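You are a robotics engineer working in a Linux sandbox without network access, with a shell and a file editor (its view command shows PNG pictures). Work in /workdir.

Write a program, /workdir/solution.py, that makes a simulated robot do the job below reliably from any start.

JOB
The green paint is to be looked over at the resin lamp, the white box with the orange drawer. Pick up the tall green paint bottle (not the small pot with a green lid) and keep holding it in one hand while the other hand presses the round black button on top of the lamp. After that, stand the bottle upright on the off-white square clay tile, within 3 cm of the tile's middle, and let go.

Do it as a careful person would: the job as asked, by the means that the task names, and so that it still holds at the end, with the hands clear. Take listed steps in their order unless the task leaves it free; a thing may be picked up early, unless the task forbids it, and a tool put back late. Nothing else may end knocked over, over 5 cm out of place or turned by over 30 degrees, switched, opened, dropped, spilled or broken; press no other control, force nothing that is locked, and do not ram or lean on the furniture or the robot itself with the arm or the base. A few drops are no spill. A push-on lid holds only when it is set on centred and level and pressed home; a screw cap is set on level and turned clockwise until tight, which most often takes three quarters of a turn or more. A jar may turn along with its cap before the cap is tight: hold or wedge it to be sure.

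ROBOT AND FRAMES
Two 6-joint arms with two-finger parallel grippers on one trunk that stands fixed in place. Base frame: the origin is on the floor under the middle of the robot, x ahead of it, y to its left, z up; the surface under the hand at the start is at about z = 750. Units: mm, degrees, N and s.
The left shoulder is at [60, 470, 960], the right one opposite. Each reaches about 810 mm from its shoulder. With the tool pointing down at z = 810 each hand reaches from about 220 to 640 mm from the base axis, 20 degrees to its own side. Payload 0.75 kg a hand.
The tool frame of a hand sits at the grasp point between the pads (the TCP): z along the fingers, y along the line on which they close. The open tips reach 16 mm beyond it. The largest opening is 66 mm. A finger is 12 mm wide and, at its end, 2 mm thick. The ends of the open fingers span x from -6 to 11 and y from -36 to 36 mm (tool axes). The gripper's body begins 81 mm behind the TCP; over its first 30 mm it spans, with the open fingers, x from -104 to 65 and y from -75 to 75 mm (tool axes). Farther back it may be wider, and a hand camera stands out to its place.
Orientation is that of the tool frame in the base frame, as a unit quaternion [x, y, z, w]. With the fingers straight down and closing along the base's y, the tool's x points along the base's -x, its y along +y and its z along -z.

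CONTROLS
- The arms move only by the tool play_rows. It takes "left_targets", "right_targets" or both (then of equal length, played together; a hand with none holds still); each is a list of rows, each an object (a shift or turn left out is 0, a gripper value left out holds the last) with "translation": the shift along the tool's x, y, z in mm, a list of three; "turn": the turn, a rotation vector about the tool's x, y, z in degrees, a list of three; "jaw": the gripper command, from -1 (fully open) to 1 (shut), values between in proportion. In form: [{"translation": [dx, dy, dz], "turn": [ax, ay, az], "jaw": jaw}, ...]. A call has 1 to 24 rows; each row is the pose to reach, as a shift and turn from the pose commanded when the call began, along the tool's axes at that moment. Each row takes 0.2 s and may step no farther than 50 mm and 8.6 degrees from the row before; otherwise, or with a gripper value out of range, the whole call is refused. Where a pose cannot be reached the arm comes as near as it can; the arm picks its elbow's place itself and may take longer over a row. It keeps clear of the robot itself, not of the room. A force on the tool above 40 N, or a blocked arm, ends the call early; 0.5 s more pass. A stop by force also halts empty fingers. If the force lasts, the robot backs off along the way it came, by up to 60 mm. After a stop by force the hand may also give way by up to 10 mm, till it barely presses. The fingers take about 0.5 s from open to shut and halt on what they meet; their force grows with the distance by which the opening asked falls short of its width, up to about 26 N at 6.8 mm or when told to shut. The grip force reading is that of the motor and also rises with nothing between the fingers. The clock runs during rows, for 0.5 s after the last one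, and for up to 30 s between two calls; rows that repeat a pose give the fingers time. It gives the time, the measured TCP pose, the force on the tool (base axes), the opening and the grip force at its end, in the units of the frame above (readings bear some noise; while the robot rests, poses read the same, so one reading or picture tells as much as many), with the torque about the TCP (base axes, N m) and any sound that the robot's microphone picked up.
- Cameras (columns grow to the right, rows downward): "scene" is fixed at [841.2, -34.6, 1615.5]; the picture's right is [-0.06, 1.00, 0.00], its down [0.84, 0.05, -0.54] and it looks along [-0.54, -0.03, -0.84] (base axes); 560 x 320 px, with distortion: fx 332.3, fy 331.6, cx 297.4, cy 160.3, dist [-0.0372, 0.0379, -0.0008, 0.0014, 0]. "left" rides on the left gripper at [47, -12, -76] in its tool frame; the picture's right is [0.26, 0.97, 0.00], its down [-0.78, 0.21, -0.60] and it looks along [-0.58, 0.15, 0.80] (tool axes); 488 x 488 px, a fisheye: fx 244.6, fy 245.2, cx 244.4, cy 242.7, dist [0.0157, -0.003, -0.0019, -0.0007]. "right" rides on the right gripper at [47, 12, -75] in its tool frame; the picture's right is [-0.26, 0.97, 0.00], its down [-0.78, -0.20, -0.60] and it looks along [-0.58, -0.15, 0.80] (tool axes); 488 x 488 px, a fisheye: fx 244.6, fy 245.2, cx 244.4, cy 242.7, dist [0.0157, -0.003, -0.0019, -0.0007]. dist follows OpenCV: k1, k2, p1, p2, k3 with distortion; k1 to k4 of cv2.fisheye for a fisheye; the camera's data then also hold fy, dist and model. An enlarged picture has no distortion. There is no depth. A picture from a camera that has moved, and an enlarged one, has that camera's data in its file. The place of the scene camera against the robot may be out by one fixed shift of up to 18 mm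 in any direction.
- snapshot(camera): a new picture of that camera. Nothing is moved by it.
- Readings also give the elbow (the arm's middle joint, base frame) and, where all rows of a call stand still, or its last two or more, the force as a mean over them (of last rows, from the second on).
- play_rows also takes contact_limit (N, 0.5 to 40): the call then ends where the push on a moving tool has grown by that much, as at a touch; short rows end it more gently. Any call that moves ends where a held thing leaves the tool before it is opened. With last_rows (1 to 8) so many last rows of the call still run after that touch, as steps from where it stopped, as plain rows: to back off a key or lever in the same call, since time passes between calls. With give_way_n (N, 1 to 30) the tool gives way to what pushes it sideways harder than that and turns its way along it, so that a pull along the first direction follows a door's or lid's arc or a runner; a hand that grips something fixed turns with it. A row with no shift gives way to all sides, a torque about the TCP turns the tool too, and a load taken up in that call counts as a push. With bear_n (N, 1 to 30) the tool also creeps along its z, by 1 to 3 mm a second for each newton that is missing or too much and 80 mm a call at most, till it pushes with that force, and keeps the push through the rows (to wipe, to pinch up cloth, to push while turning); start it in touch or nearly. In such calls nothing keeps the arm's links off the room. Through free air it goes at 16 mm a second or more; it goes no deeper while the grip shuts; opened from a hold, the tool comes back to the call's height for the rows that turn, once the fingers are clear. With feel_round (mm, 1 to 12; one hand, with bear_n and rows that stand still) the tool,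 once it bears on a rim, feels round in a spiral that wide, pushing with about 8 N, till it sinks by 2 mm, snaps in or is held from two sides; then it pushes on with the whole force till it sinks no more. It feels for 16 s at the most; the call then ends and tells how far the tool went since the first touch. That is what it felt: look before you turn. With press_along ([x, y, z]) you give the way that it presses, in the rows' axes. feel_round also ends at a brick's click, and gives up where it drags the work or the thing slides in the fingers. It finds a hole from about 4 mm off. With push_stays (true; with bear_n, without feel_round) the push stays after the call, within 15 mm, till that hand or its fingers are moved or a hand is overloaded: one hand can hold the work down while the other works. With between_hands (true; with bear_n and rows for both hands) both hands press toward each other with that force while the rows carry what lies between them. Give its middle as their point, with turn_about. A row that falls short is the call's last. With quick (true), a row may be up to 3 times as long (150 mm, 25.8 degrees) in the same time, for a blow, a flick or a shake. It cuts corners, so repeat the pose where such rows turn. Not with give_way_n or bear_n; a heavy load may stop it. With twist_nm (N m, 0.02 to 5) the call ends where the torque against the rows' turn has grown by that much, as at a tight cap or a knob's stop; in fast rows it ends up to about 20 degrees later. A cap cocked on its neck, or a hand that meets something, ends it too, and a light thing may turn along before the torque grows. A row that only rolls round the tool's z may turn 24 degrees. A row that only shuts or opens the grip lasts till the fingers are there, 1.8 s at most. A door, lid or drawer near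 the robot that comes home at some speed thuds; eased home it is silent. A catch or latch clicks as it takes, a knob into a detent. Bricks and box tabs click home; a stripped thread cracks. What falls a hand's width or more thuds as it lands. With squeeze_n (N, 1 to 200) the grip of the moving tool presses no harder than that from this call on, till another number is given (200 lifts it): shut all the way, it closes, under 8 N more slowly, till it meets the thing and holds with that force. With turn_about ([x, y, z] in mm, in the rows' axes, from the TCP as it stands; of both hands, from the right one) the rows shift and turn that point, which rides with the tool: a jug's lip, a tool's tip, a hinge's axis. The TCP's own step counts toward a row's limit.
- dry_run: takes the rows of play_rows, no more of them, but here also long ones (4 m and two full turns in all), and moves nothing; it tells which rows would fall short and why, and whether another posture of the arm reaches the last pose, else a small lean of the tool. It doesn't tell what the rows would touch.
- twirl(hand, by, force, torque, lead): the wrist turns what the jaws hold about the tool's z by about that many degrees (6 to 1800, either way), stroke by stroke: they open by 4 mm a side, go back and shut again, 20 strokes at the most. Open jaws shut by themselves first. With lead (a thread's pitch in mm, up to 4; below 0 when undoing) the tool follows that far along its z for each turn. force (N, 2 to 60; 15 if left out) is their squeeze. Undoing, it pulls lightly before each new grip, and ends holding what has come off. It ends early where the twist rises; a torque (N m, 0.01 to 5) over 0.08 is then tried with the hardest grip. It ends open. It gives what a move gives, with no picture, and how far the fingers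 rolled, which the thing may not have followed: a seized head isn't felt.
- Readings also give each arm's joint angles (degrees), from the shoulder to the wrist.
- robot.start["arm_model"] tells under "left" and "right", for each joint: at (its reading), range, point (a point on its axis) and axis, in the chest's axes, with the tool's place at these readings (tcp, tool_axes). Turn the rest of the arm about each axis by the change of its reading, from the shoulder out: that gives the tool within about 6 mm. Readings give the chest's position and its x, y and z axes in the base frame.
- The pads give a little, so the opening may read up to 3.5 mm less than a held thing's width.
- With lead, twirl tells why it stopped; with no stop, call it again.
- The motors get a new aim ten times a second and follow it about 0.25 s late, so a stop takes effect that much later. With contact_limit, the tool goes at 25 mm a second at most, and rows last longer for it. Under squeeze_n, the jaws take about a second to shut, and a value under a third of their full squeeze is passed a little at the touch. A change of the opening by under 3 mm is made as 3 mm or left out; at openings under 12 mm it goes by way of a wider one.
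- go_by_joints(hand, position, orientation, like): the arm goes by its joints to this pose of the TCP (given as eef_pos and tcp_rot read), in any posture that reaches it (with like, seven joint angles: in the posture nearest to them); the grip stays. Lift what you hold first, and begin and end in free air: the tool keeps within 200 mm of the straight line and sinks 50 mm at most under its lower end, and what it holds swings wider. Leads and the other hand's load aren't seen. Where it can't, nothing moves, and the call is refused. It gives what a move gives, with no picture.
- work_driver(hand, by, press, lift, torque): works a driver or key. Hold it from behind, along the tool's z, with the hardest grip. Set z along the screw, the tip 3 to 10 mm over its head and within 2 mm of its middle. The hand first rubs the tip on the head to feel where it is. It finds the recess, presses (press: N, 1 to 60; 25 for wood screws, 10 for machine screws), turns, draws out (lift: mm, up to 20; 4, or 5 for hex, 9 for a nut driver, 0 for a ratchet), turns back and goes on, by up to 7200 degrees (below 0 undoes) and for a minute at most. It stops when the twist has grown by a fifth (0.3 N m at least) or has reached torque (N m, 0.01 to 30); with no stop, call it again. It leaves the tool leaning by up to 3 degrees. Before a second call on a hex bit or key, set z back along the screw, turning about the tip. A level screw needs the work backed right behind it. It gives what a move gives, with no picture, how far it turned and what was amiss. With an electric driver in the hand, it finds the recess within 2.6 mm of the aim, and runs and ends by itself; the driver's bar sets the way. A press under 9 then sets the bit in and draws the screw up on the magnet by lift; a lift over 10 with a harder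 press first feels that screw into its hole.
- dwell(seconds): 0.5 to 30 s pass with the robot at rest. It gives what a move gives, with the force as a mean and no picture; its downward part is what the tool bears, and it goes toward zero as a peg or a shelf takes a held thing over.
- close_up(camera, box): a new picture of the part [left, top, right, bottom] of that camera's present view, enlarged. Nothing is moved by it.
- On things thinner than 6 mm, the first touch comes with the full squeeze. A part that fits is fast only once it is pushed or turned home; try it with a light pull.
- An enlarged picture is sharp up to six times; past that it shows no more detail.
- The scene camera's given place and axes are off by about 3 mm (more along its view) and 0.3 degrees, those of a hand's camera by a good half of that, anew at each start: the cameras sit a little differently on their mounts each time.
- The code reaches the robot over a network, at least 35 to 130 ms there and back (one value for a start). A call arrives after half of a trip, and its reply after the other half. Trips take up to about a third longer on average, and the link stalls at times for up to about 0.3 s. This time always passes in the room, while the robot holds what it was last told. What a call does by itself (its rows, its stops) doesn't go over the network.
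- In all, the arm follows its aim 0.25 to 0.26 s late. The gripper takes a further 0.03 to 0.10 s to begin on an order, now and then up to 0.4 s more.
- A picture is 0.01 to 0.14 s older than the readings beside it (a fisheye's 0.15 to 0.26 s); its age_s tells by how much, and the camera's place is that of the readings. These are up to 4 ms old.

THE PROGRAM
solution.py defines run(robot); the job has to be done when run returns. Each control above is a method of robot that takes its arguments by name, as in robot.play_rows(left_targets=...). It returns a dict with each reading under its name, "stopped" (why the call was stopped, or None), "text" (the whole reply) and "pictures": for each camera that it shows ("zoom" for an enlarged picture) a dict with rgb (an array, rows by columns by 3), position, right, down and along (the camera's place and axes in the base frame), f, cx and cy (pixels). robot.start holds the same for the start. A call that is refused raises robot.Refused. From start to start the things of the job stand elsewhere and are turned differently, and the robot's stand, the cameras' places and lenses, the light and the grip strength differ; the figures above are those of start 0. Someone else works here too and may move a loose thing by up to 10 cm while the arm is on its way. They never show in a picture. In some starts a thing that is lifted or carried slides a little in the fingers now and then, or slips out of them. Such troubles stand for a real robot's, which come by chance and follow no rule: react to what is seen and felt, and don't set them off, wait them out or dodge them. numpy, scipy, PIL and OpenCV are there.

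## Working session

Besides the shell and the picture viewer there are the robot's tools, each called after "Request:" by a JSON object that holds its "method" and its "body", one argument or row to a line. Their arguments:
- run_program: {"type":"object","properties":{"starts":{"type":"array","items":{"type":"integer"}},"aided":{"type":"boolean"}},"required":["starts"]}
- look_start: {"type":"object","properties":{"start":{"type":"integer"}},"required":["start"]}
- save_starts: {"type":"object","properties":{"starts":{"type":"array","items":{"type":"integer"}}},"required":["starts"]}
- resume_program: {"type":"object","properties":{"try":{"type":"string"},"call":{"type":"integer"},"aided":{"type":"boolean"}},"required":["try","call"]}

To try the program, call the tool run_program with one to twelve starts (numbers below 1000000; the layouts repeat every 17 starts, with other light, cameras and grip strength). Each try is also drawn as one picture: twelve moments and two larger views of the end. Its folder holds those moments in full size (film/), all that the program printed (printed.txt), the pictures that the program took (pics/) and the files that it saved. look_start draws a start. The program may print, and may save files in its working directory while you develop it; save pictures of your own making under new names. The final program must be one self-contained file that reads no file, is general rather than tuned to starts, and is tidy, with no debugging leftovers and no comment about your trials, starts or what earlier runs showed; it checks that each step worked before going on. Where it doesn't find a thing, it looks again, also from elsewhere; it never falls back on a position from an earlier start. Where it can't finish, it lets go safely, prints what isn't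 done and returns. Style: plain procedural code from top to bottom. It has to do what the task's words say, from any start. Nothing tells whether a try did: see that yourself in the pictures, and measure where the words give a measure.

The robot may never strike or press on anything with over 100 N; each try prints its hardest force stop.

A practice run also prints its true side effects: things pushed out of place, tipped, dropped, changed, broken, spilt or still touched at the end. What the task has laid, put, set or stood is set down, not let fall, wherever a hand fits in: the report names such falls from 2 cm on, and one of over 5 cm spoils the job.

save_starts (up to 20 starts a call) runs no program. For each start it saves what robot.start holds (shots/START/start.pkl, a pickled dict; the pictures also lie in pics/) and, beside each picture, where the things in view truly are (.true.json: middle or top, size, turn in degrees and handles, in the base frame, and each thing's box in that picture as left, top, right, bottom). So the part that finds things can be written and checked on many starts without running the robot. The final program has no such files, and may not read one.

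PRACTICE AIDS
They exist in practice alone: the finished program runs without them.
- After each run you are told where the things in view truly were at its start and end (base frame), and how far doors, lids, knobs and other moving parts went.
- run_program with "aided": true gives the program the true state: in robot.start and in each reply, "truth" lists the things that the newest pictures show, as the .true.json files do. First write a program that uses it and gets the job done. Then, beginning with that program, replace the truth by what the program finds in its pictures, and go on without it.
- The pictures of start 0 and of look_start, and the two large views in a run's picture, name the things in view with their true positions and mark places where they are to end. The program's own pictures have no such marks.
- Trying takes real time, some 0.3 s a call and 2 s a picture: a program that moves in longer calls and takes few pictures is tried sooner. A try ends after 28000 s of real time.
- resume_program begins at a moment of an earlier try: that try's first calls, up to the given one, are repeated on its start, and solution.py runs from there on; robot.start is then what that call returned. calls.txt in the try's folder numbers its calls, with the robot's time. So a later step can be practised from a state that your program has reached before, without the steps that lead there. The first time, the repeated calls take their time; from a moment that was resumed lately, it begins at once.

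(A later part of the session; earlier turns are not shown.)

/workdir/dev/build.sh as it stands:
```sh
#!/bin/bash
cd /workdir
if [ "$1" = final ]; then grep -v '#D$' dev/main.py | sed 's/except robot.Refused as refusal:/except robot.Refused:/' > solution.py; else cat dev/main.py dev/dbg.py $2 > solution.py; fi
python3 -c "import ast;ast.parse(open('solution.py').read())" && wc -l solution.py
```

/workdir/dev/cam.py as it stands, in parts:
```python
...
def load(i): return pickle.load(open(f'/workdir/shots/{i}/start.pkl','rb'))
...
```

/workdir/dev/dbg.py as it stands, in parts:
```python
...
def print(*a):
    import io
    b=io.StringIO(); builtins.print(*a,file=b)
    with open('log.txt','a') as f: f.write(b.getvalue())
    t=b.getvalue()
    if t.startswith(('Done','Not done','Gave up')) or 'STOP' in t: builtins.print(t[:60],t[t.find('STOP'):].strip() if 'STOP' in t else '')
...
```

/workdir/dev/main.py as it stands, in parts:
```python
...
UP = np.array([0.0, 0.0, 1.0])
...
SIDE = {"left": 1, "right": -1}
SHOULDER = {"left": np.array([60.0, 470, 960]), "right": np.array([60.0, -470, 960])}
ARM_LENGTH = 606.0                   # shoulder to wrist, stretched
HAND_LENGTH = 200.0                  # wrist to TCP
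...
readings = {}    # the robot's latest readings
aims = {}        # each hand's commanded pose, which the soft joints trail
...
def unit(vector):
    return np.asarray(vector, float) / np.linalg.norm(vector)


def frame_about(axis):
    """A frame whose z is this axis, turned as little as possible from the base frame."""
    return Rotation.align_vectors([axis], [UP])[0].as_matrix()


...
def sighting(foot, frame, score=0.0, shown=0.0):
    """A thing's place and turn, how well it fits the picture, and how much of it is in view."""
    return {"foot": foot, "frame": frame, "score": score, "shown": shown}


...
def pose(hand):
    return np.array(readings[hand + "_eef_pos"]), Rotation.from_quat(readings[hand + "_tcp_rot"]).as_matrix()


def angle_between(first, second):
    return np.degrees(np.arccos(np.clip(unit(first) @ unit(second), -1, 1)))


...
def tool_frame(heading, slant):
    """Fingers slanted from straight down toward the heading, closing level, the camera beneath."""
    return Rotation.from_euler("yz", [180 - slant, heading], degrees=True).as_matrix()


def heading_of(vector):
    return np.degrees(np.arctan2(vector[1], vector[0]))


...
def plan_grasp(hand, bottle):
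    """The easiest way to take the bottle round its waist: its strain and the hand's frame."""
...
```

```bash
cd /workdir && head -32 runs/031_start5/log.txt | cut -c1-220; echo ------; cat runs/031_start9/log.txt | cut -c1-200 | sed -n 15,90p
```

```text
    guess spot_button [627.4 -81.5 840. ] axis [-0.   0.3] 0.95 1.0 
      close-up [627.7 -81.3 840. ] axis [-0.1  0.6] 0.96 1.0 
    guess spot_tile [248.6 -47.8 750. ] axis [-1.4  2.1] 0.97 1.0 
      close-up [249.6 -48.4 750. ] axis [-2.2  3.7] 0.97 1.0 
    guess spot_bottle [352.4  28.6 750. ] axis [-0.5  0.3] 0.83 1.0 
      close-up [353.4  27.8 750. ] axis [-0.6  0.6] 0.91 1.0 
take left {'left': np.float64(0.0), 'right': np.float64(0.0)}
park>travel>move r 5.7 [ 351.9 -420.4 1086.7] lag [-1.9  0.4  3.3] F [10  2  5] w 66.1 J [  9 -17 104   0  84   0] 
pick_up>pick_up>set_jaw l 6.5 [ 322.   148.8 1056.9] lag [-0.2  0.2 -0.5] F [-2  3 -3] w 66.1 J [50 11 76  0 93 50] 
pick_up>travel>move l 11.2 [339.  132.6 903.1] lag [-2.   1.7 -7.1] F [ 0 -2  6] w 66.1 J [  36    9  127   85   33 -117] 
    guess spot_bottle [370.6  39.9 745.2] axis [-4.2 -3.7] 0.92 1.0 
pick_up>close_in>nudge l 14.0 [356.6  96.4 837. ] lag [ 0.  -1.  -4.9] F [-7  8  4] w 66.1 J [  39   24  119   97   31 -135] 
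    bottle [364.6  39.9 745. ] axis [-4.1 -4.5] 0.91 1.0 tool [ 33.1  -2.9 103.1]
pick_up>close_in>nudge l 16.1 [358.3  61.2 813.5] lag [-0.9  0.6 -5.2] F [-3  5  4] w 66.1 J [  43   30  114  105   29 -140] 
    bottle [363.4  39.2 746. ] axis [-3.7 -4.6] 0.91 1.0 tool [37.2 -2.6 60.7]
pick_up>close_in>nudge l 17.8 [359.7  35.  790.1] lag [ 0.1 -0.4 -4.8] F [-6  9  6] w 66.1 J [  45   36  108  107   28 -140] 
    bottle [362.7  39.4 746.8] axis [-2.2 -8.9] 0.85 0.99 tool [35.8  0.5 24.9]
pick_up>pick_up>set_jaw l 19.9 [361.1  33.6 790.5] lag [-1.3  1.  -5.2] F [0 2 5] w 33.2 J [  45   36  108  108   27 -140] 
pick_up>pick_up>move l 24.4 [359.9  35.5 845.4] lag [ 1.2 -1.9 15.1] F [ 4 -6 -9] w 33.2 J [  45   28  108   88   26 -118] 
pick_up>move>nudge l 26.0 [361.9  33.7 860.6] lag [ 0.4 -2.  15. ] F [  8  -8 -10] w 33.2 J [  45   26  108   88   26 -118] 
take_bottle>pick_up l 27.8 [363.5  29.  867.4] lag [-1.2  2.7 -6.8] F [ 2 -2  6] w 33.2 J [  45   30  117  137   43 -174] 
take_bottle>pick_up>set_jaw l 28.7 [363.7  29.  867.8] lag [-1.4  2.7 -7.2] F [ 0 -1  6] w 53.2 J [  45   30  117  137   44 -174] 
DROPPED
take_bottle>pick_up l 30.5 [361.7  35.  890.1] lag [ 0.6 -3.3 15.5] F [ 2 -1 -7] w 53.2 J [  45   22  108   79   27 -107] 
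take_bottle>pick_up>set_jaw l 31.5 [361.8  34.8 890.6] lag [ 0.5 -3.1 15. ] F [ 4 -3 -7] w 0.0 J [  45   22  108   79   27 -108] 
    held None
take_bottle>set_jaw l 33.0 [362.1  33.9 891.9] lag [ 0.2 -2.2 13.7] F [ 3 -2 -6] w 66.1 J [  45   22  108   79   27 -108] 
take_bottle>withdraw>move l 35.2 [351.6 108.1 963.1] lag [-1.2  1.8  7.8] F [10 -9 -5] w 66.1 J [ 38   5 116  64  36 -95] 
    guess spot_bottle [359.   26.3 766.5] axis [-38.3  42.6] 0.77 1.0 
      close-up [359.3  25.1 766.3] axis [-36.8  43.9] 0.81 1.0 
take left {'left': np.float64(6.939805929830637), 'right': np.float64(130.3184704328245)}
pick_up>pick_up>set_jaw l 36.6 [351.3 108.4 963. ] lag [-0.9  1.5  7.9] F [10 -9 -4] w 66.1 J [ 38   5 116  64  36 -95] 
------
    bottle [312.1 -26.1 754.5] axis [-0.1 -1.6] 0.92 1.0 tool [34.8 -0.1 63.4]
pick_up>close_in>nudge l 18.3 [313.4 -28.2 798.5] lag [-0.5 -1.6 -3.9] F [-6 12  7] w 65.9 J [  53   38  101   97   26 -123] 
    bottle [311.2 -25.3 753.1] axis [ 0.7 -5.1] 0.86 1.0 tool [36.6 -2.4 27. ]
pick_up>pick_up>set_jaw l 19.9 [313.7 -29.1 798.5] lag [-0.8 -0.7 -3.9] F [-4  8  6] w 31.0 J [  54   38  100   97   26 -123] 
pick_up>pick_up>move l 24.5 [312.7 -26.4 850.6] lag [ 1.  -2.7 17.9] F [ 4 -5 -9] w 31.0 J [  54   31  100   78   26 -102] 
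pick_up>move>nudge l 26.2 [313.1 -29.2 868.5] lag [ 1.6 -2.6 17.9] F [ 1 -2 -8] w 31.0 J [  54   29  100   78   26 -101] 
take_bottle>pick_up l 27.8 [312.8 -29.9 873.3] lag [ 1.9 -1.9 -1.9] F [-13  12   1] w 31.0 J [ 50  33  91  62  42 -74] 
take_bottle>pick_up>set_jaw l 28.8 [313.8 -30.6 874.6] lag [ 0.9 -1.2 -3.2] F [-11  12   1] w 52.8 J [ 50  33  91  62  42 -74] 
DROPPED
take_bottle>pick_up l 30.4 [317.1 -30.7 903.6] lag [-2.4 -1.1 12.8] F [ 12 -14  -4] w 52.8 J [ 53  25  99  69  28 -92] 
take_bottle>pick_up>set_jaw l 31.6 [316.3 -29.9 902.9] lag [-1.6 -1.9 13.5] F [  9 -10  -6] w 0.0 J [ 53  25  99  70  28 -93] 
    held None
take_bottle>set_jaw l 33.1 [315.9 -29.4 902.4] lag [-1.2 -2.4 14. ] F [ 5 -7 -7] w 65.9 J [ 53  25  99  69  28 -92] 
take_bottle>withdraw>move l 35.3 [314.9  44.7 974.9] lag [-0.3  2.6  6.6] F [  9 -13  -3] w 65.9 J [ 47   9 108  59  36 -84] 
    guess spot_bottle [285.4  -6.4 766. ] axis [-57.2  -2.8] 0.87 1.0 
      close-up [285.4  -6.  765.9] axis [-57.1  -4.2] 0.91 1.0 
take left {'left': np.float64(23.715510197361027), 'right': np.float64(23.715510197361027)}
pick_up>pick_up>set_jaw l 37.0 [314.7  45.  974.8] lag [-0.1  2.3  6.7] F [  9 -11  -4] w 65.9 J [ 47   9 108  59  36 -84] 
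pick_up>travel>move l 42.3 [193.5 -11.7 911.2] lag [-1.7 -1.3 -2.7] F [-2 21 -2] w 65.9 J [ 82  30  76 -21  72 -86] 
    guess spot_bottle [282.6   2.4 766.7] axis [-56.9  -6.1] 0.86 1.0 
pick_up>close_in>nudge l 45.0 [210.   -7.8 840.7] lag [-0.3  2.1 -7.9] F [ 0 -3  5] w 65.9 J [ 80  35  82 -23  61 -83] 
    bottle [284.9   2.8 765.7] axis [-57.   -6.1] 0.87 1.0 tool [44.9 -4.4 96.5]
pick_up>close_in>nudge l 47.0 [228.3  -3.  796.6] lag [-1.4  2.2 -6.5] F [-1  1  5] w 65.9 J [ 78  40  83 -24  56 -82] 
    bottle [286.3   2.6 765.5] axis [-57.  -6.] 0.89 1.0 tool [44.2  0.3 49.1]
pick_up>close_in>nudge l 48.3 [233.5  -3.3 782.6] lag [  3.3   3.1 -17.3] F [-2  7  9] w 65.9 J [ 77  41  83 -24  54 -82]  left hand out of reach, approached as far as the arm can: row 3 (row 3: the a
    bottle [286.6   2.9 765.7] axis [-56.9  -6.3] 0.88 1.0 tool [44.6 -1.  34.1]
pick_up>close_in>nudge l 49.2 [233.5  -3.4 782.5] lag [  8.3   4.1 -28. ] F [-3  5  8] w 65.9 J [ 77  41  83 -24  54 -82]  left hand out of reach, approached as far as the arm can: row 1 (row 1: the a
    bottle [286.6   3.1 765.4] axis [-56.9  -6.5] 0.88 1.0 tool [44.5 -1.4 34.3]
pick_up>close_in>nudge l 50.1 [233.5  -3.4 782.4] lag [ 13.3   5.3 -38.7] F [-2  5  9] w 65.9 J [ 77  41  83 -24  54 -82]  left hand out of reach, approached as far as the arm can: row 1 (row 1: the a
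    bottle [286.7   2.9 765.5] axis [-56.9  -6.4] 0.89 1.0 tool [44.6 -1.2 34.1]
pick_up>close_in>nudge l 51.0 [233.5  -3.5 782.4] lag [ 18.4   6.4 -49.5] F [-2  5  8] w 65.9 J [ 77  41  83 -24  54 -82]  left hand out of reach, approached as far as the arm can: row 1 (row 1: the a
    bottle [286.7   2.9 765.5] axis [-56.9  -6.3] 0.88 1.0 tool [44.6 -1.2 34.1]
pick_up>pick_up>set_jaw l 52.7 [233.6  -4.2 782. ] lag [ 18.3   7.1 -49.1] F [-1  3  7] w 32.6 J [ 77  41  83 -24  54 -82] 
pick_up>pick_up>move l 56.4 [226.5   3.6 814.5] lag [0. 0. 0.] F [-1  1  0] w 0.0 J [ 78  38  83 -22  59 -84] STOP stopped in row 14 (left hand): the held thing left the tool; the commanded pose is no
    held [277.7  10.9 765.4] axis [-56.8  -2.7] 0.83 0.48 tool [32.2 -1.1 63.6]
take_bottle>set_jaw l 58.0 [226.2   4.1 814.5] lag [ 0.3 -0.5  0. ] F [0 1 0] w 65.6 J [ 78  38  83 -22  60 -84] 
take_bottle>withdraw>move l 60.3 [194.1   2.8 909.6] lag [-1.  -4.8 14.1] F [ 0  1 -8] w 65.6 J [ 82  30  77 -20  75 -87] 
    guess spot_bottle [279.1   2.4 766.1] axis [-57.2  -3. ] 0.87 1.0 
      close-up [279.3   3.2 766. ] axis [-57.1  -4.4] 0.9 1.0 
take left {'left': np.float64(30.08496805350501), 'right': np.float64(30.08496805350501)}
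pick_up>pick_up>set_jaw l 62.1 [194.1   2.5 910.5] lag [-1.  -4.5 13.2] F [ 0  0 -8] w 65.6 J [ 82  30  77 -20  75 -87] 
pick_up>travel>move l 63.1 [186.9  -2.5 899.7] lag [-1.2 -1.6  8.8] F [  4 -22  -1] w 65.6 J [ 83  30  79 -21  71 -85] 
    guess spot_bottle [276.3  11.2 766.4] axis [-57.   -5.9] 0.86 1.0 
pick_up>close_in>nudge l 65.7 [202.1   0.1 853.4] lag [ 1.7  2.8 -9. ] F [ 0 -2  5] w 65.6 J [ 81  32  86 -23  60 -82] 
    bottle [278.1  11.9 765.5] axis [-57.   -6.2] 0.87 1.0 tool [ 42.3  -8.6 108.5]
pick_up>close_in>nudge l 67.8 [222.6   6.3 797.2] lag [-0.5  2.6 -8.3] F [-1  4  4] w 65.6 J [ 78  38  86 -24  54 -80] 
    bottle [280.2  12.5 764. ] axis [-57.   -5.9] 0.88 1.0 tool [43.1 -0.3 51. ]
pick_up>close_in>nudge l 68.7 [223.    6.8 796.1] lag [  8.6   3.3 -34.1] F [-1  1  3] w 65.6 J [ 78  38  86 -24  54 -80]  left hand out of reach, approached as far as the arm can: row 1 (row 1: the a
    bottle [280.1  11.6 765.5] axis [-57.   -5.9] 0.89 1.0 tool [43.2  1.  48.5]
pick_up>close_in>nudge l 69.6 [223.1   6.9 795.9] lag [ 17.4   3.1 -58.2] F [-1  1  4] w 65.6 J [ 78  38  86 -24  54 -80]  left hand out of reach, approached as far as the arm can: row 1 (row 1: the a
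    bottle [280.1  11.8 765.5] axis [-57.  -6.] 0.88 1.0 tool [43.2  1.1 48.3]
pick_up>close_in>nudge l 70.5 [223.1   7.  795.7] lag [ 26.3   2.9 -82. ] F [-1  1  4] w 65.6 J [ 78  38  86 -24  54 -80]  left hand out of reach, approached as far as the arm can: row 1 (row 1: the a
    bottle [280.1  11.7 765.5] axis [-57.   -5.9] 0.88 1.0 tool [43.2  1.3 48.1]
pick_up>close_in>nudge l 71.4 [223.2   7.1 795.6] lag [  35.     2.5 -105.9] F [0 2 4] w 65.6 J [ 78  38  86 -24  54 -80]  left hand out of reach, approached as far as the arm can: row 1 (row 1: the a
    bottle [280.1  11.6 765.4] axis [-57.   -5.9] 0.89 1.0 tool [43.2  1.4 48. ]
pick_up>pick_up>set_jaw l 72.7 [224.    4.8 800. ] lag [  34.2    4.8 -110.3] F [-1  2  7] w 0.0 J [ 78  38  86 -25  54 -80] 
pick_up>pick_up>set_jaw l 74.3 [223.9   5.6 800.2] lag [  34.3    4.  -110.5] F [0 8 0] w 65.9 J [ 78  38  86 -24  54 -80] 
pick_up>withdraw>move l 78.5 [ 146.8    4.7 1014.9] lag [ 35.8  -1.7 -87. ] F [ 0  2 -9] w 65.9 J [ 88  23  68 -20  90 -83] 
    guess spot_bottle [280.   -4.3 765.9] axis [-57.2  -3.6] 0.85 1.0 
      close-up [280.5  -3.4 765.9] axis [-57.1  -5.1] 0.91 1.0 
take left {'left': np.float64(29.676549980795926), 'right': np.float64(29.676549980795926)}
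pick_up>pick_up>set_jaw l 80.2 [ 146.6    4.3 1015.9] lag [ 36.   -1.3 -88. ] F [ 1  1 -7] w 65.9 J [ 88  23  67 -20  90 -83] 
pick_up>travel>move l 81.2 [ 149.4   -6.7 1011.4] lag [  37.6   -5.1 -102.9] F [-1 19 -4] w 65.9 J [ 87  25  66 -20  89 -84] 
    guess spot_bottle [279.9  -4.3 765.7] axis [-57.2  -3.5] 0.85 1.0 
      close-up [280.4  -3.5 765.8] axis [-57.1  -5. ] 0.91 1.0 
take left {'left': np.float64(29.662982233941193), 'right': np.float64(29.662982233941193)}
pick_up>pick_up>set_jaw l 83.0 [ 149.6   -7.1 1011.6] lag [  37.4   -4.7 -103.1] F [-1 16 -3] w 65.9 J [ 87  25  66 -20  89 -84] 
pick_up>travel>move l 84.1 [ 150.2   -8.6 1011.9] lag [  36.7   -3.1 -103.4] F [-1 21 -8] w 65.9 J [ 87  25  65 -20  89 -85] 
    guess spot_bottle [280.   -4.5 766. ] axis [-57.2  -3.4] 0.85 0.99 
      close-up [280.5  -3.5 765.9] axis [-57.1  -5. ] 0.9 1.0 
take left {'left': np.float64(29.541191762214936), 'right': np.float64(29.541191762214936)}
pick_up>pick_up>set_jaw l 85.7 [ 150.4   -8.9 1012.2] lag [  36.5   -2.8 -103.7] F [ 0 19 -7] w 65.9 J [ 87  25  65 -20  89 -85] 
pick_up>travel>move l 86.8 [ 150.4   -9.1 1012.3] lag [  36.5   -2.5 -103.8] F [ 0 18 -6] w 65.9 J [ 87  25  65 -20  89 -85] 
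    guess spot_bottle [280.2  -4.  766. ] axis [-57.2  -3.6] 0.86 0.99 
      close-up [280.6  -3.3 766. ] axis [-57.1  -5.1] 0.91 1.0 
take left {'left': np.float64(29.53178172364514), 'right': np.float64(29.53178172364514)}
```

```bash
cd /workdir && ls runs/031_start9 | head; sed -n 1,200p runs/031_start9/calls.txt | cut -c1-260 | sed -n 28,75p; grep -l "out of reach" runs/0{19,20,21,22,23,24,25,26,27,28,29,30,31}*/log.txt 2>/dev/null | xargs grep -c "out of reach"
```

```text
calls.txt
film
film.png
log.txt
pics
printed.txt
solution.py
28 35.3 s play_rows
29 35.3 s snapshot
30 36.2 s close_up
31 37.0 s play_rows
32 37.1 s dry_run
33 42.3 s play_rows
34 42.4 s snapshot
35 45.0 s play_rows
36 45.1 s snapshot
37 47.0 s play_rows
38 47.0 s snapshot
39 48.3 s play_rows
40 48.3 s snapshot
41 49.2 s play_rows
42 49.3 s snapshot
43 50.1 s play_rows
44 50.2 s snapshot
45 51.0 s play_rows
46 51.1 s snapshot
47 52.7 s play_rows
48 56.4 s play_rows
49 56.5 s snapshot
50 58.0 s play_rows
51 60.3 s play_rows
52 60.4 s snapshot
53 61.2 s close_up
54 62.1 s play_rows
55 62.2 s dry_run
56 63.1 s play_rows
57 63.2 s snapshot
58 65.7 s play_rows
59 65.7 s snapshot
60 67.8 s play_rows
61 67.8 s snapshot
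62 68.7 s play_rows
63 68.8 s snapshot
64 69.6 s play_rows
65 69.7 s snapshot
66 70.5 s play_rows
67 70.6 s snapshot
68 71.4 s play_rows
69 71.5 s snapshot
70 72.7 s play_rows
71 74.3 s play_rows
72 78.5 s play_rows
73 78.6 s snapshot
74 79.4 s close_up
75 80.2 s play_rows
runs/020_start34/log.txt:1
runs/031_start11/log.txt:4
runs/031_start5/log.txt:6
runs/031_start9/log.txt:8
```

```bash
cd /workdir && cat dev/show.sh; ls runs | tail -40; ls dev; ls runs/031_start9/film | head -20
```

```text
#!/bin/bash
grep -v "close-up\|>lower\|park\|push_down\|close_in\|^    bottle\|guess" /workdir/runs/$1/log.txt | sed 's/take_bottle>//; s/pick_up>//; s/np.float64//g; s/stand_on_tile>//; s/  */ /g' | cut -c1-${2:-135}
024_start213
024_start214
024_start215
024_start216
024_start217
024_start218
024_start219
024_start220
024_start221
024_start222
024_start223
025_start3001
025_start3002
025_start3003
025_start3004
025_start3005
025_start3006
025_start3007
025_start3008
025_start3009
025_start3010
025_start3011
025_start3012
026_start3004
027_start3004
028_start3004
029_start3004
030_start3004
031_start1
031_start11
031_start12
031_start15
031_start2
031_start3
031_start4
031_start5
031_start6
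031_start7
031_start8
031_start9
an_aim.py
an_aim2.py
an_aim3.py
build.sh
cam.py
dbg.py
final_021.py
final_025.py
lp.py
main.py
p1_vision.py
sheet.py
show.sh
t_hand.py
test_scene.py
vis.py
x2.py
x3.py
x_aim.py
x_cont.py
x_drop.py
x_dry.py
x_grip.py
x_high.py
x_lamp.py
x_moved.py
x_press.py
x_refused.py
xh.py
00_0s.png
01_1s.png
02_12s.png
03_24s.png
04_35s.png
05_56s.png
06_66s.png
07_79s.png
08_84s.png
09_90s.png
10_98s.png
11_103s.png
```

```bash
cd /workdir && cat > dev/x_text.py <<'EOF'

def run(robot):
    readings.update(robot.start)
    aims.update({hand: pose(hand) for hand in SIDE})
    h = "left"
    here, axes = pose(h)
    builtins.print(here)
    for d in ([0,0,-10],[0,0,-20]):
        r = robot.play_rows(left_targets=[{"translation": list(axes.T @ np.array([10,0,-17.]))}]*2)
        builtins.print(r["text"][:1500]); builtins.print([k for k in r])
    r = robot.play_rows(left_targets=[{"translation": [0,0,0]}]*2)
    builtins.print(r["text"][:500])
    r = robot.play_rows(left_targets=[{"translation": list(axes.T @ np.array([0,0,30.]))}]*3)
    builtins.print(r["text"][:500])
EOF
dev/build.sh dbg dev/x_text.py; grep "out of reach" runs/020_start34/log.txt runs/031_start11/log.txt | cut -c1-330
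```

```text
911 solution.py
runs/020_start34/log.txt:press_button>push_down r 23.2 [ 678.5 -135.2  866. ] lag [-3.2 -0.7 -8.7] F [ 2 -1  3] w 66.0 J [ 28  49  69  20   0 -21]  right hand out of reach, approached as far as the arm can: row 1 (row 1: the arm can't take that pose from this posture;
runs/031_start11/log.txt:pick_up>close_in>nudge r 53.8 [260.1 -37.8 781.5] lag [ 2.9 -0.9 -3.3] F [1 7 5] w 65.6 J [ 72  43  80 -20  65 -67]  right hand out of reach, approached as far as the arm can: row 3 (row 3: the arm would meet the robot's body; short by 6
runs/031_start11/log.txt:pick_up>close_in>nudge r 54.7 [260.1 -38.  781.2] lag [ 3.  -1.5 -9.4] F [0 5 4] w 65.6 J [ 72  43  80 -20  65 -67]  right hand out of reach, approached as far as the arm can: row 1 (row 1: the arm would meet the robot's body; short by 6
runs/031_start11/log.txt:pick_up>close_in>nudge r 55.6 [260.2 -38.1 780.8] lag [  3.   -1.9 -14.9] F [0 3 5] w 65.6 J [ 72  43  80 -20  65 -67]  right hand out of reach, approached as far as the arm can: row 1 (row 1: the arm would meet the robot's body; short by 6
runs/031_start11/log.txt:pick_up>close_in>nudge r 56.5 [260.2 -38.4 780.6] lag [  3.   -2.2 -20.6] F [1 1 4] w 65.6 J [ 72  43  80 -20  65 -67]  right hand out of reach, approached as far as the arm can: row 1 (row 1: the arm would meet the robot's body; short by 5
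```

Request:
{"method": "resume_program", "body": {
  "try": "031_start9",
  "call": 38
}}

```text
start 9: the program ran to its end; ended at 51 s after 4 calls; force stops 0; side effects: stock2 green tipped; picture: runs/032_start9/film.png
truly, at the start (base frame, mm): acrylic paint bottle middle [306.0, -25.0, 799.0], turned 126.0 degrees; resin lamp button middle [685.0, -130.0, 843.0], slid to -0.0 (shut 0.0, open 2.0); dry clay tile middle [252.0, 74.0, 754.0], turned 63.0 degrees; lid middle [306.0, -25.0, 846.0], turned 126.0 degrees; clay disc middle [510.0, 140.0, 754.0], turned -90.0 degrees; clay disc middle [511.0, 70.0, 754.0], turned -90.0 degrees; rinsing cup middle [575.0, 22.0, 788.0], turned -90.0 degrees; yellow clay ball middle [616.0, 100.0, 763.0]; pink polymer clay slab middle [510.0, -220.0, 754.0], turned -84.0 degrees; green paint pot lid middle [699.0, 119.0, 779.0], turned -90.0 degrees; red paint pot lid middle [688.0, 242.0, 779.0], turned -90.0 degrees; green paint pot middle [699.0, 119.0, 765.0], turned -90.0 degrees
truly, at the end (base frame, mm): acrylic paint bottle middle [243.0, -3.0, 767.0], turned -84.0 degrees; resin lamp button middle [685.0, -130.0, 843.0], slid to -0.0 (shut 0.0, open 2.0); dry clay tile middle [252.0, 74.0, 754.0], turned 63.0 degrees; lid middle [196.0, -8.0, 767.0], turned -84.0 degrees; clay disc middle [511.0, 70.0, 754.0], turned -90.0 degrees; clay disc middle [510.0, 140.0, 754.0], turned -90.0 degrees; rinsing cup middle [575.0, 22.0, 788.0], turned -90.0 degrees; clay roller crank middle [616.0, -443.0, 874.0], turned to 0.0 degrees (shut 0.0, open 360.0); pink polymer clay slab middle [510.0, -220.0, 754.0], turned -84.0 degrees; back roller middle [644.0, -395.0, 855.0], turned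 to 0.0 degrees (shut 0.0, open 360.0); yellow clay ball middle [616.0, 100.0, 763.0]
truly, parts that move: resin lamp button slides from 0 (shut) to 2 (open) mm: -0 at the start, -0 to -0 on the way, -0 at the end; clay roller crank turns from 0 (shut) to 360 (open) degrees: 0 at the start, 0 to 0 on the way, 0 at the end; back roller turns from 0 (shut) to 360 (open) degrees: 0 at the start, 0 to 0 on the way, 0 at the end; resin lamp drawer slides from 0 (shut) to 100 (open) mm: 0 at the start, 0 to 0 on the way, 0 at the end
right_grasp_force', 'right_joint angles', 'right_elbow', "left joints allow a turn about the tool's z of", 'chest position', 'chest axes', 'pictures']
clock: 48.8
left_eef_pos: [234.7, -3.1, 781.9]
left_tcp_rot: [0.984, 0.046, 0.172, -0.006]
left_ft_force: [-6.3, 18.4, 10.3]
left_moment: [-0.01, 0.78, -0.22]
left_width: 65.9
left_grasp_force: 0.1
left_joint angles: [77.4, 42.1, 0.0, 83.1, -24.3, 54.6, -83.1]
left_elbow: [114.0, 230.9, 1143.0]
left hand out of reach, approached as far as the arm can: row 1 (row 1: the arm would meet the robot's body; short by 19.0 mm and 0.0 degrees)
right_eef_pos: [349.8, -421.4, 1087.7]
right_tcp_rot: [-0.086, 0.993, 0.012, 0.081]
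right_ft_force: [3.3, 0.4, 0.6]
right_moment: [-0.01, 0.04, -0.04]
right_width: 65.9
right_grasp_force: 0.1
right_joint angles: [9.0, -18.4, 0.0, 104.3, 0.7, 84.7, -0.9]
right_elbow: [21.9, -476.0, 1263.1]
left joints allow a turn about the tool's z of: [0.0, -10.0]
chest position: [-0.1, -0.1, 960.0]
chest axes: [[1.0, 0.0, 0.0], [0.0, 1.0, 0.0], [0.0, 0.0, 1.0]]
['stopped', 'text', 'clock', 'left_eef_pos', 'left_tcp_rot', 'left_ft_force', 'left_moment', 'left_width', 'left_grasp_force', 'left_joint angles', 'left_elbow', 'left hand out of reach, approached as far as the arm can', 'right_eef_pos', 'right_tcp_rot', 'right_ft_force', 'right_moment', 'right_width', 'right_grasp_force', 'right_joint angles', 'right_elbow', "left joints allow a turn about the tool's z of", 'chest position', 'chest axes', 'pictures']
clock: 49.8
left_eef_pos: [234.8, -3.5, 781.9]
left_tcp_rot: [0.984, 0.046, 0.172, -0.005]
left_ft_force: [-6.2, 16.4, 9.9]
left_mean force: [-6.18, 17.01, 9.93]
left_moment: [0.04, 0.77, -0.27]
left_width: 65.9
left_grasp_force: 0.0
left_joint angles: [77.4, 42.1, 0.0, 83.0, -24.3, 54.5, -83.2]
left_elbow: [114.0, 230.9, 1143.0]
right_eef_pos: [349.8, -421.4, 1087.7]
right_tcp_rot: [-0.086, 0.993, 0.012, 0.082]
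right_ft_force: [2.4, 0.3, -0.3]
right_mean force: [2.87, 0.74, 0.0]
right_moment: [
clock: 50.9
left_eef_pos: [234.3, 4.2, 787.9]
left_tcp_rot: [0.984, 0.051, 0.171, -0.024]
left_ft_force: [0.1, -3.8, -6.8]
left_mean force: [0.21, -2.9, -7.83]
left_moment: [-0.3, -0.05, -0.15]
left_width: 65.9
left_grasp_force: 0.1
left_joint angles: [77.3, 41.5, 0.0, 83.0, -23.8, 57.3, -83.5]
left_elbow: [112.9, 233.0, 1145.1]
right_eef_pos: [349.8, -421.4, 1087.7]
right_tcp_rot: [-0.086, 0.993, 0.012, 0.082]
right_ft_force: [2.5, 1.2, -0.4]
right_mean force: [2.79, 0.88, 0.54]
right_moment: [
```

View /workdir/runs/031_start9/film.png

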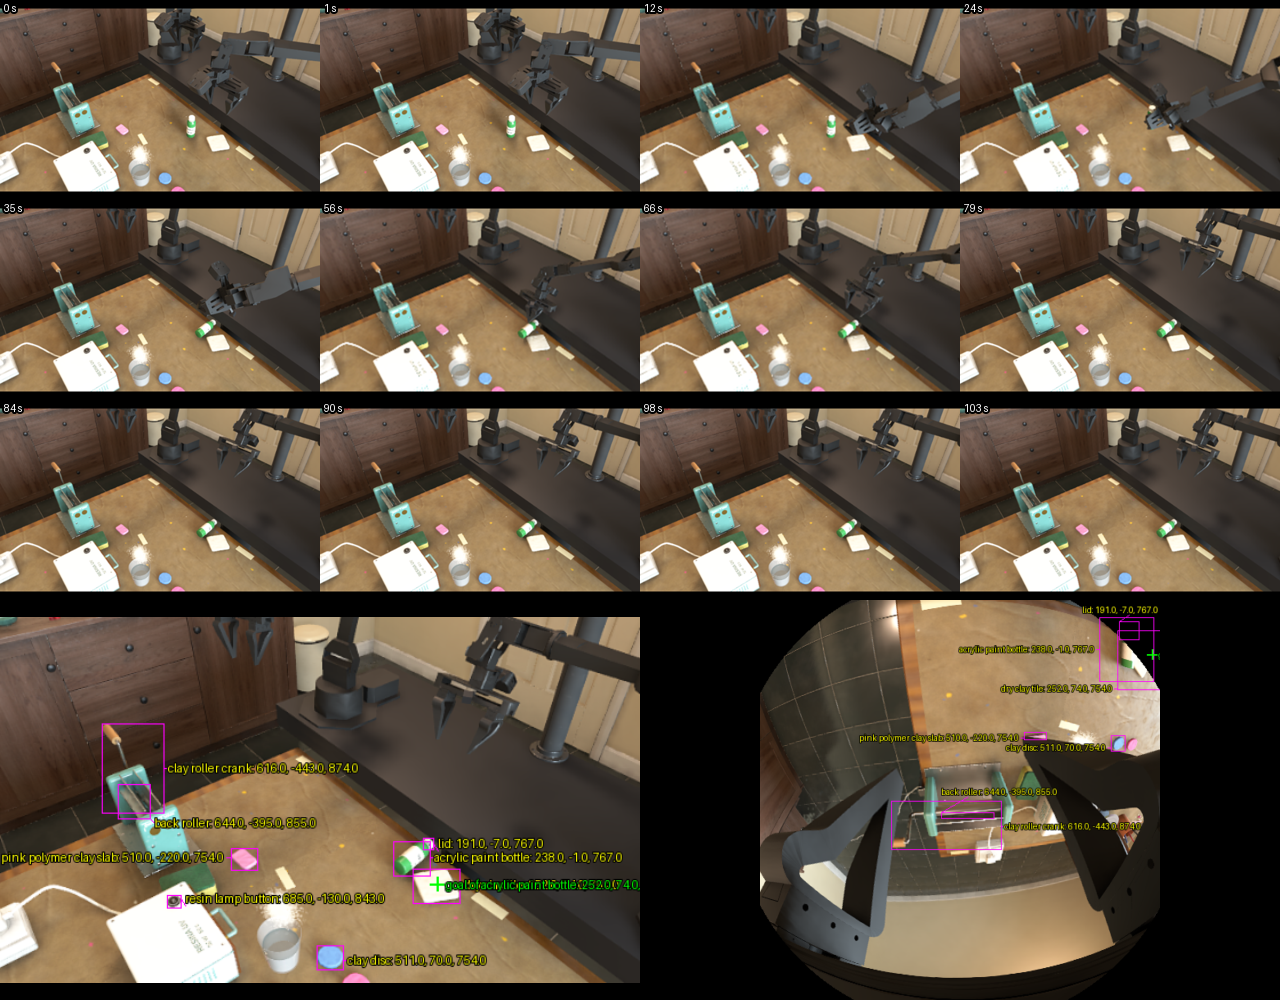

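```bash
cd /workdir && export OMP_NUM_THREADS=1 && cp dev/main.py dev/main_031.py && grep -h "^take" runs/031_start*/log.txt | sed 's/np.float64//g' | awk '{print}' | cut -c1-80 | uniq | head -5; for s in 1 2 3 4 6 7 8 11 12 15; do echo -n "$s: "; grep -h "^take " runs/031_start$s/log.txt | sed 's/np.float64//g; s/\(\.[0-9]\)[0-9]*/\1/g' | tr '\n' ' '; echo; done
cat > /tmp/m.py <<'EOF'
import sys; sys.path.insert(0,'/workdir/dev')
from main import *
hs=list(range(-180,180,15))
print('        ',' '.join('%4d'%h for h in hs))
for x in (270,330,390):
  for y in (-150,-90,-30,30,90):
    row=[]
    for h in hs:
        a=np.array([np.cos(np.radians(h)),np.sin(np.radians(h)),0])
        row.append(plan_grasp('left',sighting(np.array([x,y,767.])-46*a,frame_about(a)))[0])
    print('%4d %4d'%(x,y),' '.join('%4d'%r for r in row), '| up %d %d'%tuple(plan_grasp(h,sighting(np.array([x,y,750.]),np.eye(3)))[0] for h in SIDE))
EOF
python3 /tmp/m.py
```

```text
take left {'left': (1.4811893923290018), 'right': (1.0)}
take_bottle>pick_up l 26.4 [ 284.1 -186.1  871.9] lag [-0.8  1.2 -6. ] F [-2  3 
take_bottle>pick_up>set_jaw l 27.3 [ 284.2 -186.2  871.8] lag [-0.9  1.3 -5.9] F
take_bottle>pick_up l 29.1 [ 283.9 -180.5  883.9] lag [-0.6 -4.4 27. ] F [-1  2 
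take_bottle>pick_up>set_jaw l 30.1 [ 283.8 -181.4  886.1] lag [-0.5 -3.5 24.8] F
1: take left {'left': (1.4), 'right': (1.0)} take left {'left': (24.6), 'right': (16.8)} take right {'left': (52.3), 'right': (43.0)} take left {'left': (0.0), 'right': (0.0)} 
2: take left {'left': (5.5), 'right': (2.5)} take left {'left': (49.4), 'right': (87.7)} 
3: take left {'left': (0.2), 'right': (0.2)} take left {'left': (19.9), 'right': (69.1)} 
4: take left {'left': (0.0), 'right': (0.0)} take left {'left': (3.8), 'right': (3.8)} 
6: take left {'left': (8.4), 'right': (0.5)} take left {'left': (54.3), 'right': (68.3)} 
7: take left {'left': (0.0), 'right': (0.0)} take left {'left': (35.0), 'right': (246.3)} 
8: take left {'left': (0.0), 'right': (0.5)} take right {'left': (64.3), 'right': (55.6)} take left {'left': (0.0), 'right': (0.0)} 
11: take left {'left': (0.0), 'right': (0.0)} take right {'left': (58.2), 'right': (58.2)} take left {'left': (0.2), 'right': (0.5)} 
12: take left {'left': (0.2), 'right': (0.7)} take left {'left': (0.2), 'right': (1.0)} 
15: take left {'left': (22.6), 'right': (1.0)} take right {'left': (42.4), 'right': (0.0)} take right {'left': (49.6), 'right': (0.0)} take right {'left': (62.5), 'right': (0.0)} take left {'left': (0.0), 'right': (0.0)} 
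         -180 -165 -150 -135 -120 -105  -90  -75  -60  -45  -30  -15    0   15   30   45   60   75   90  105  120  135  150  165
 270 -150   89  130  163  193  218  238  251  256  254  245  229  206  178  147  109   71   41   17    7   49   34   41   60   78 | up 0 1
 270  -90   30   73  106  135  161  181  194  201  200  192  176  155  128   97   60   20    1    3    5   30   33   24   21   19 | up 0 0
 270  -30    0   12   41   77  104  125  139  146  146  139  125  105   79   42   13    0    1    3    5   22   33   24   17    5 | up 0 0
 270   30    0    5   17   24   33   56   78   93   94   88   65   41   20    2    0    0    1    3    6   22   35   24   17    5 | up 0 0
 270   90    0    5   17   24   24   18   10   18   21   17    8    2    1    0    0    0    1    3    6   20   37   26   17    5 | up 0 0
 330 -150   99  138  174  205  232  253  268  276  277  270  256  235  209  178  144  103   71   44   24   13   24   22   41   67 | up 0 0
 330  -90   40   79  117  148  175  198  214  222  224  218  205  186  160  131   98   55   22    1    0    1   12    0    1    9 | up 0 0
 330  -30    0   21   56   92  120  143  159  169  172  168  156  138  114   85   49   11    0    0    0    0   25    0    0    0 | up 0 0
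 330   30    0    0    2   27   53   89  106  118  122  119  109   93   60   33    6    0    0    0    0    1   11    1    0    0 | up 0 0
 330   90    0    0    0    0    2   19   36   52   60   59   49   31   13    2    0    0    0    0    0    2    9    5    1    0 | up 0 0
 390 -150  115  150  189  221  249  273  290  300  303  298  286  267  242  213  180  139  106   77   55   41   77   43   60   85 | up 5 0
 390  -90   58   92  133  165  194  219  237  248  252  249  238  220  196  168  135   95   60   30    6    2   48    1    5   28 | up 0 0
 390  -30    2   34   79  111  140  165  184  197  202  200  191  175  152  125   94   55   17    0    0    0    9    0    0    0 | up 0 0
 390   30    0    0   22   50   87  113  133  147  154  154  146  132  111   85   48   19    0    0    0    0    7    5    0    0 | up 0 0
 390   90    0    0    0    2   24   48   80   99  108  109  104   91   62   36   10    0    0    0    0    0    2   10    1    0 | up 0 0
```

```bash
cd /workdir && export OMP_NUM_THREADS=1 && cat > /tmp/m2.py <<'EOF'
import sys; sys.path.insert(0,'/workdir/dev')
from main import *
def parts(hand, position, frame):
    wrist = position - HAND_LENGTH * frame[:, 2] - SHOULDER[hand]
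    span = np.linalg.norm(wrist)
    dip = np.arccos(min(span / ARM_LENGTH, 1)) - np.arcsin(wrist[2] / span)
    forearm = np.append(unit(wrist[:2]) * np.cos(dip), -np.sin(dip))
    return round(span), round(angle_between(forearm, frame[:, 2])), round(heading_of(-frame.T @ forearm))
a=unit([-36.8,43.9,0]); foot=np.array([359.3,25.1,766.3]); w=foot+46*a
print(heading_of(a), heading_of(w-SHOULDER['left']))
for s in (-40,-35,-30,-25,-20):
    f=tool_frame(heading_of(a),s)
    print(s,[parts('left',w-b*f[:,2],f) for b in (0,70,130)], w-140*f[:,2]+10*UP)
EOF
python3 /tmp/m2.py; sed -n 33,36p runs/031_start5/log.txt | cut -c1-250; python3 - <<'EOF'
import pickle
s=pickle.load(open('/workdir/shots/0/start.pkl','rb'))
print([ (j['range']) for j in s['arm_model']['left']['joints']] if 'joints' in s['arm_model']['left'] else s['arm_model']['left'])
EOF
```

```text
129.97205366657187 -56.63548078067057
-40 [(365, 11, -26), (319, 8, -42), (287, 7, -87)] [271.93796452 129.31721081 883.54622204]
-35 [(378, 5, -75), (338, 7, -118), (313, 12, -142)] [278.1626752  121.89153692 890.9812862 ]
-30 [(392, 9, -144), (359, 14, -153), (340, 21, -158)] [284.77998866 113.99751352 897.54355653]
-25 [(407, 16, -161), (381, 22, -163), (368, 30, -165)] [291.73954316 105.69521889 903.18309019]
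-20 [(423, 24, -167), (403, 31, -168), (396, 38, -168)] [298.98837228  97.0478385  907.85696691]
by joints, in reach: True
refused -230.00957879187018 it found no way there; nothing moved
travel><genexpr>>point_down l 38.7 [318.8 152.2 958. ] lag [ 1.2 -2.2  5. ] F [-8 11 -3] w 66.1 J [  50   12   93    0   74 -128] 
refused -230.00957879187018 it found no way there; nothing moved
{'at': [62.39, 30.11, 0.0, 47.69, 0.09, 103.02, 62.25], 'range': [[-175.0, 175.0], [-104.0, 70.0], [0.0, 0.0], [2.0, 178.0], [-175.0, 175.0], [-105.0, 126.0], [-175.0, 175.0]], 'point': [[60.0, 470.0, -48.0], [60.0, 470.0, 0.0], [60.0, 470.0, 0.0], [153.6, 291.0, 229.7], [244.2, 117.8, 271.9], [289.5, 31.2, 293.1], [288.7, 32.4, 188.3]], 'axis': [[0.0, 0.0, -1.0], [0.8861, 0.4635, 0.0], [0.0, 0.0, 0.0], [0.8861, 0.4635, 0.0], [-0.453, 0.8661, -0.2114], [0.8863, 0.4632, -0.0015], [0.008, -0.012, 0.9999]], 'slides': [False, False, False, False, False, False, False], 'tcp': [288.0, 33.6, 93.3], 'tool_axes': [[-1.0, 0.002, 0.0072], [0.002, 0.9999, 0.012], [-0.0072, 0.012, -0.9999]]}
```

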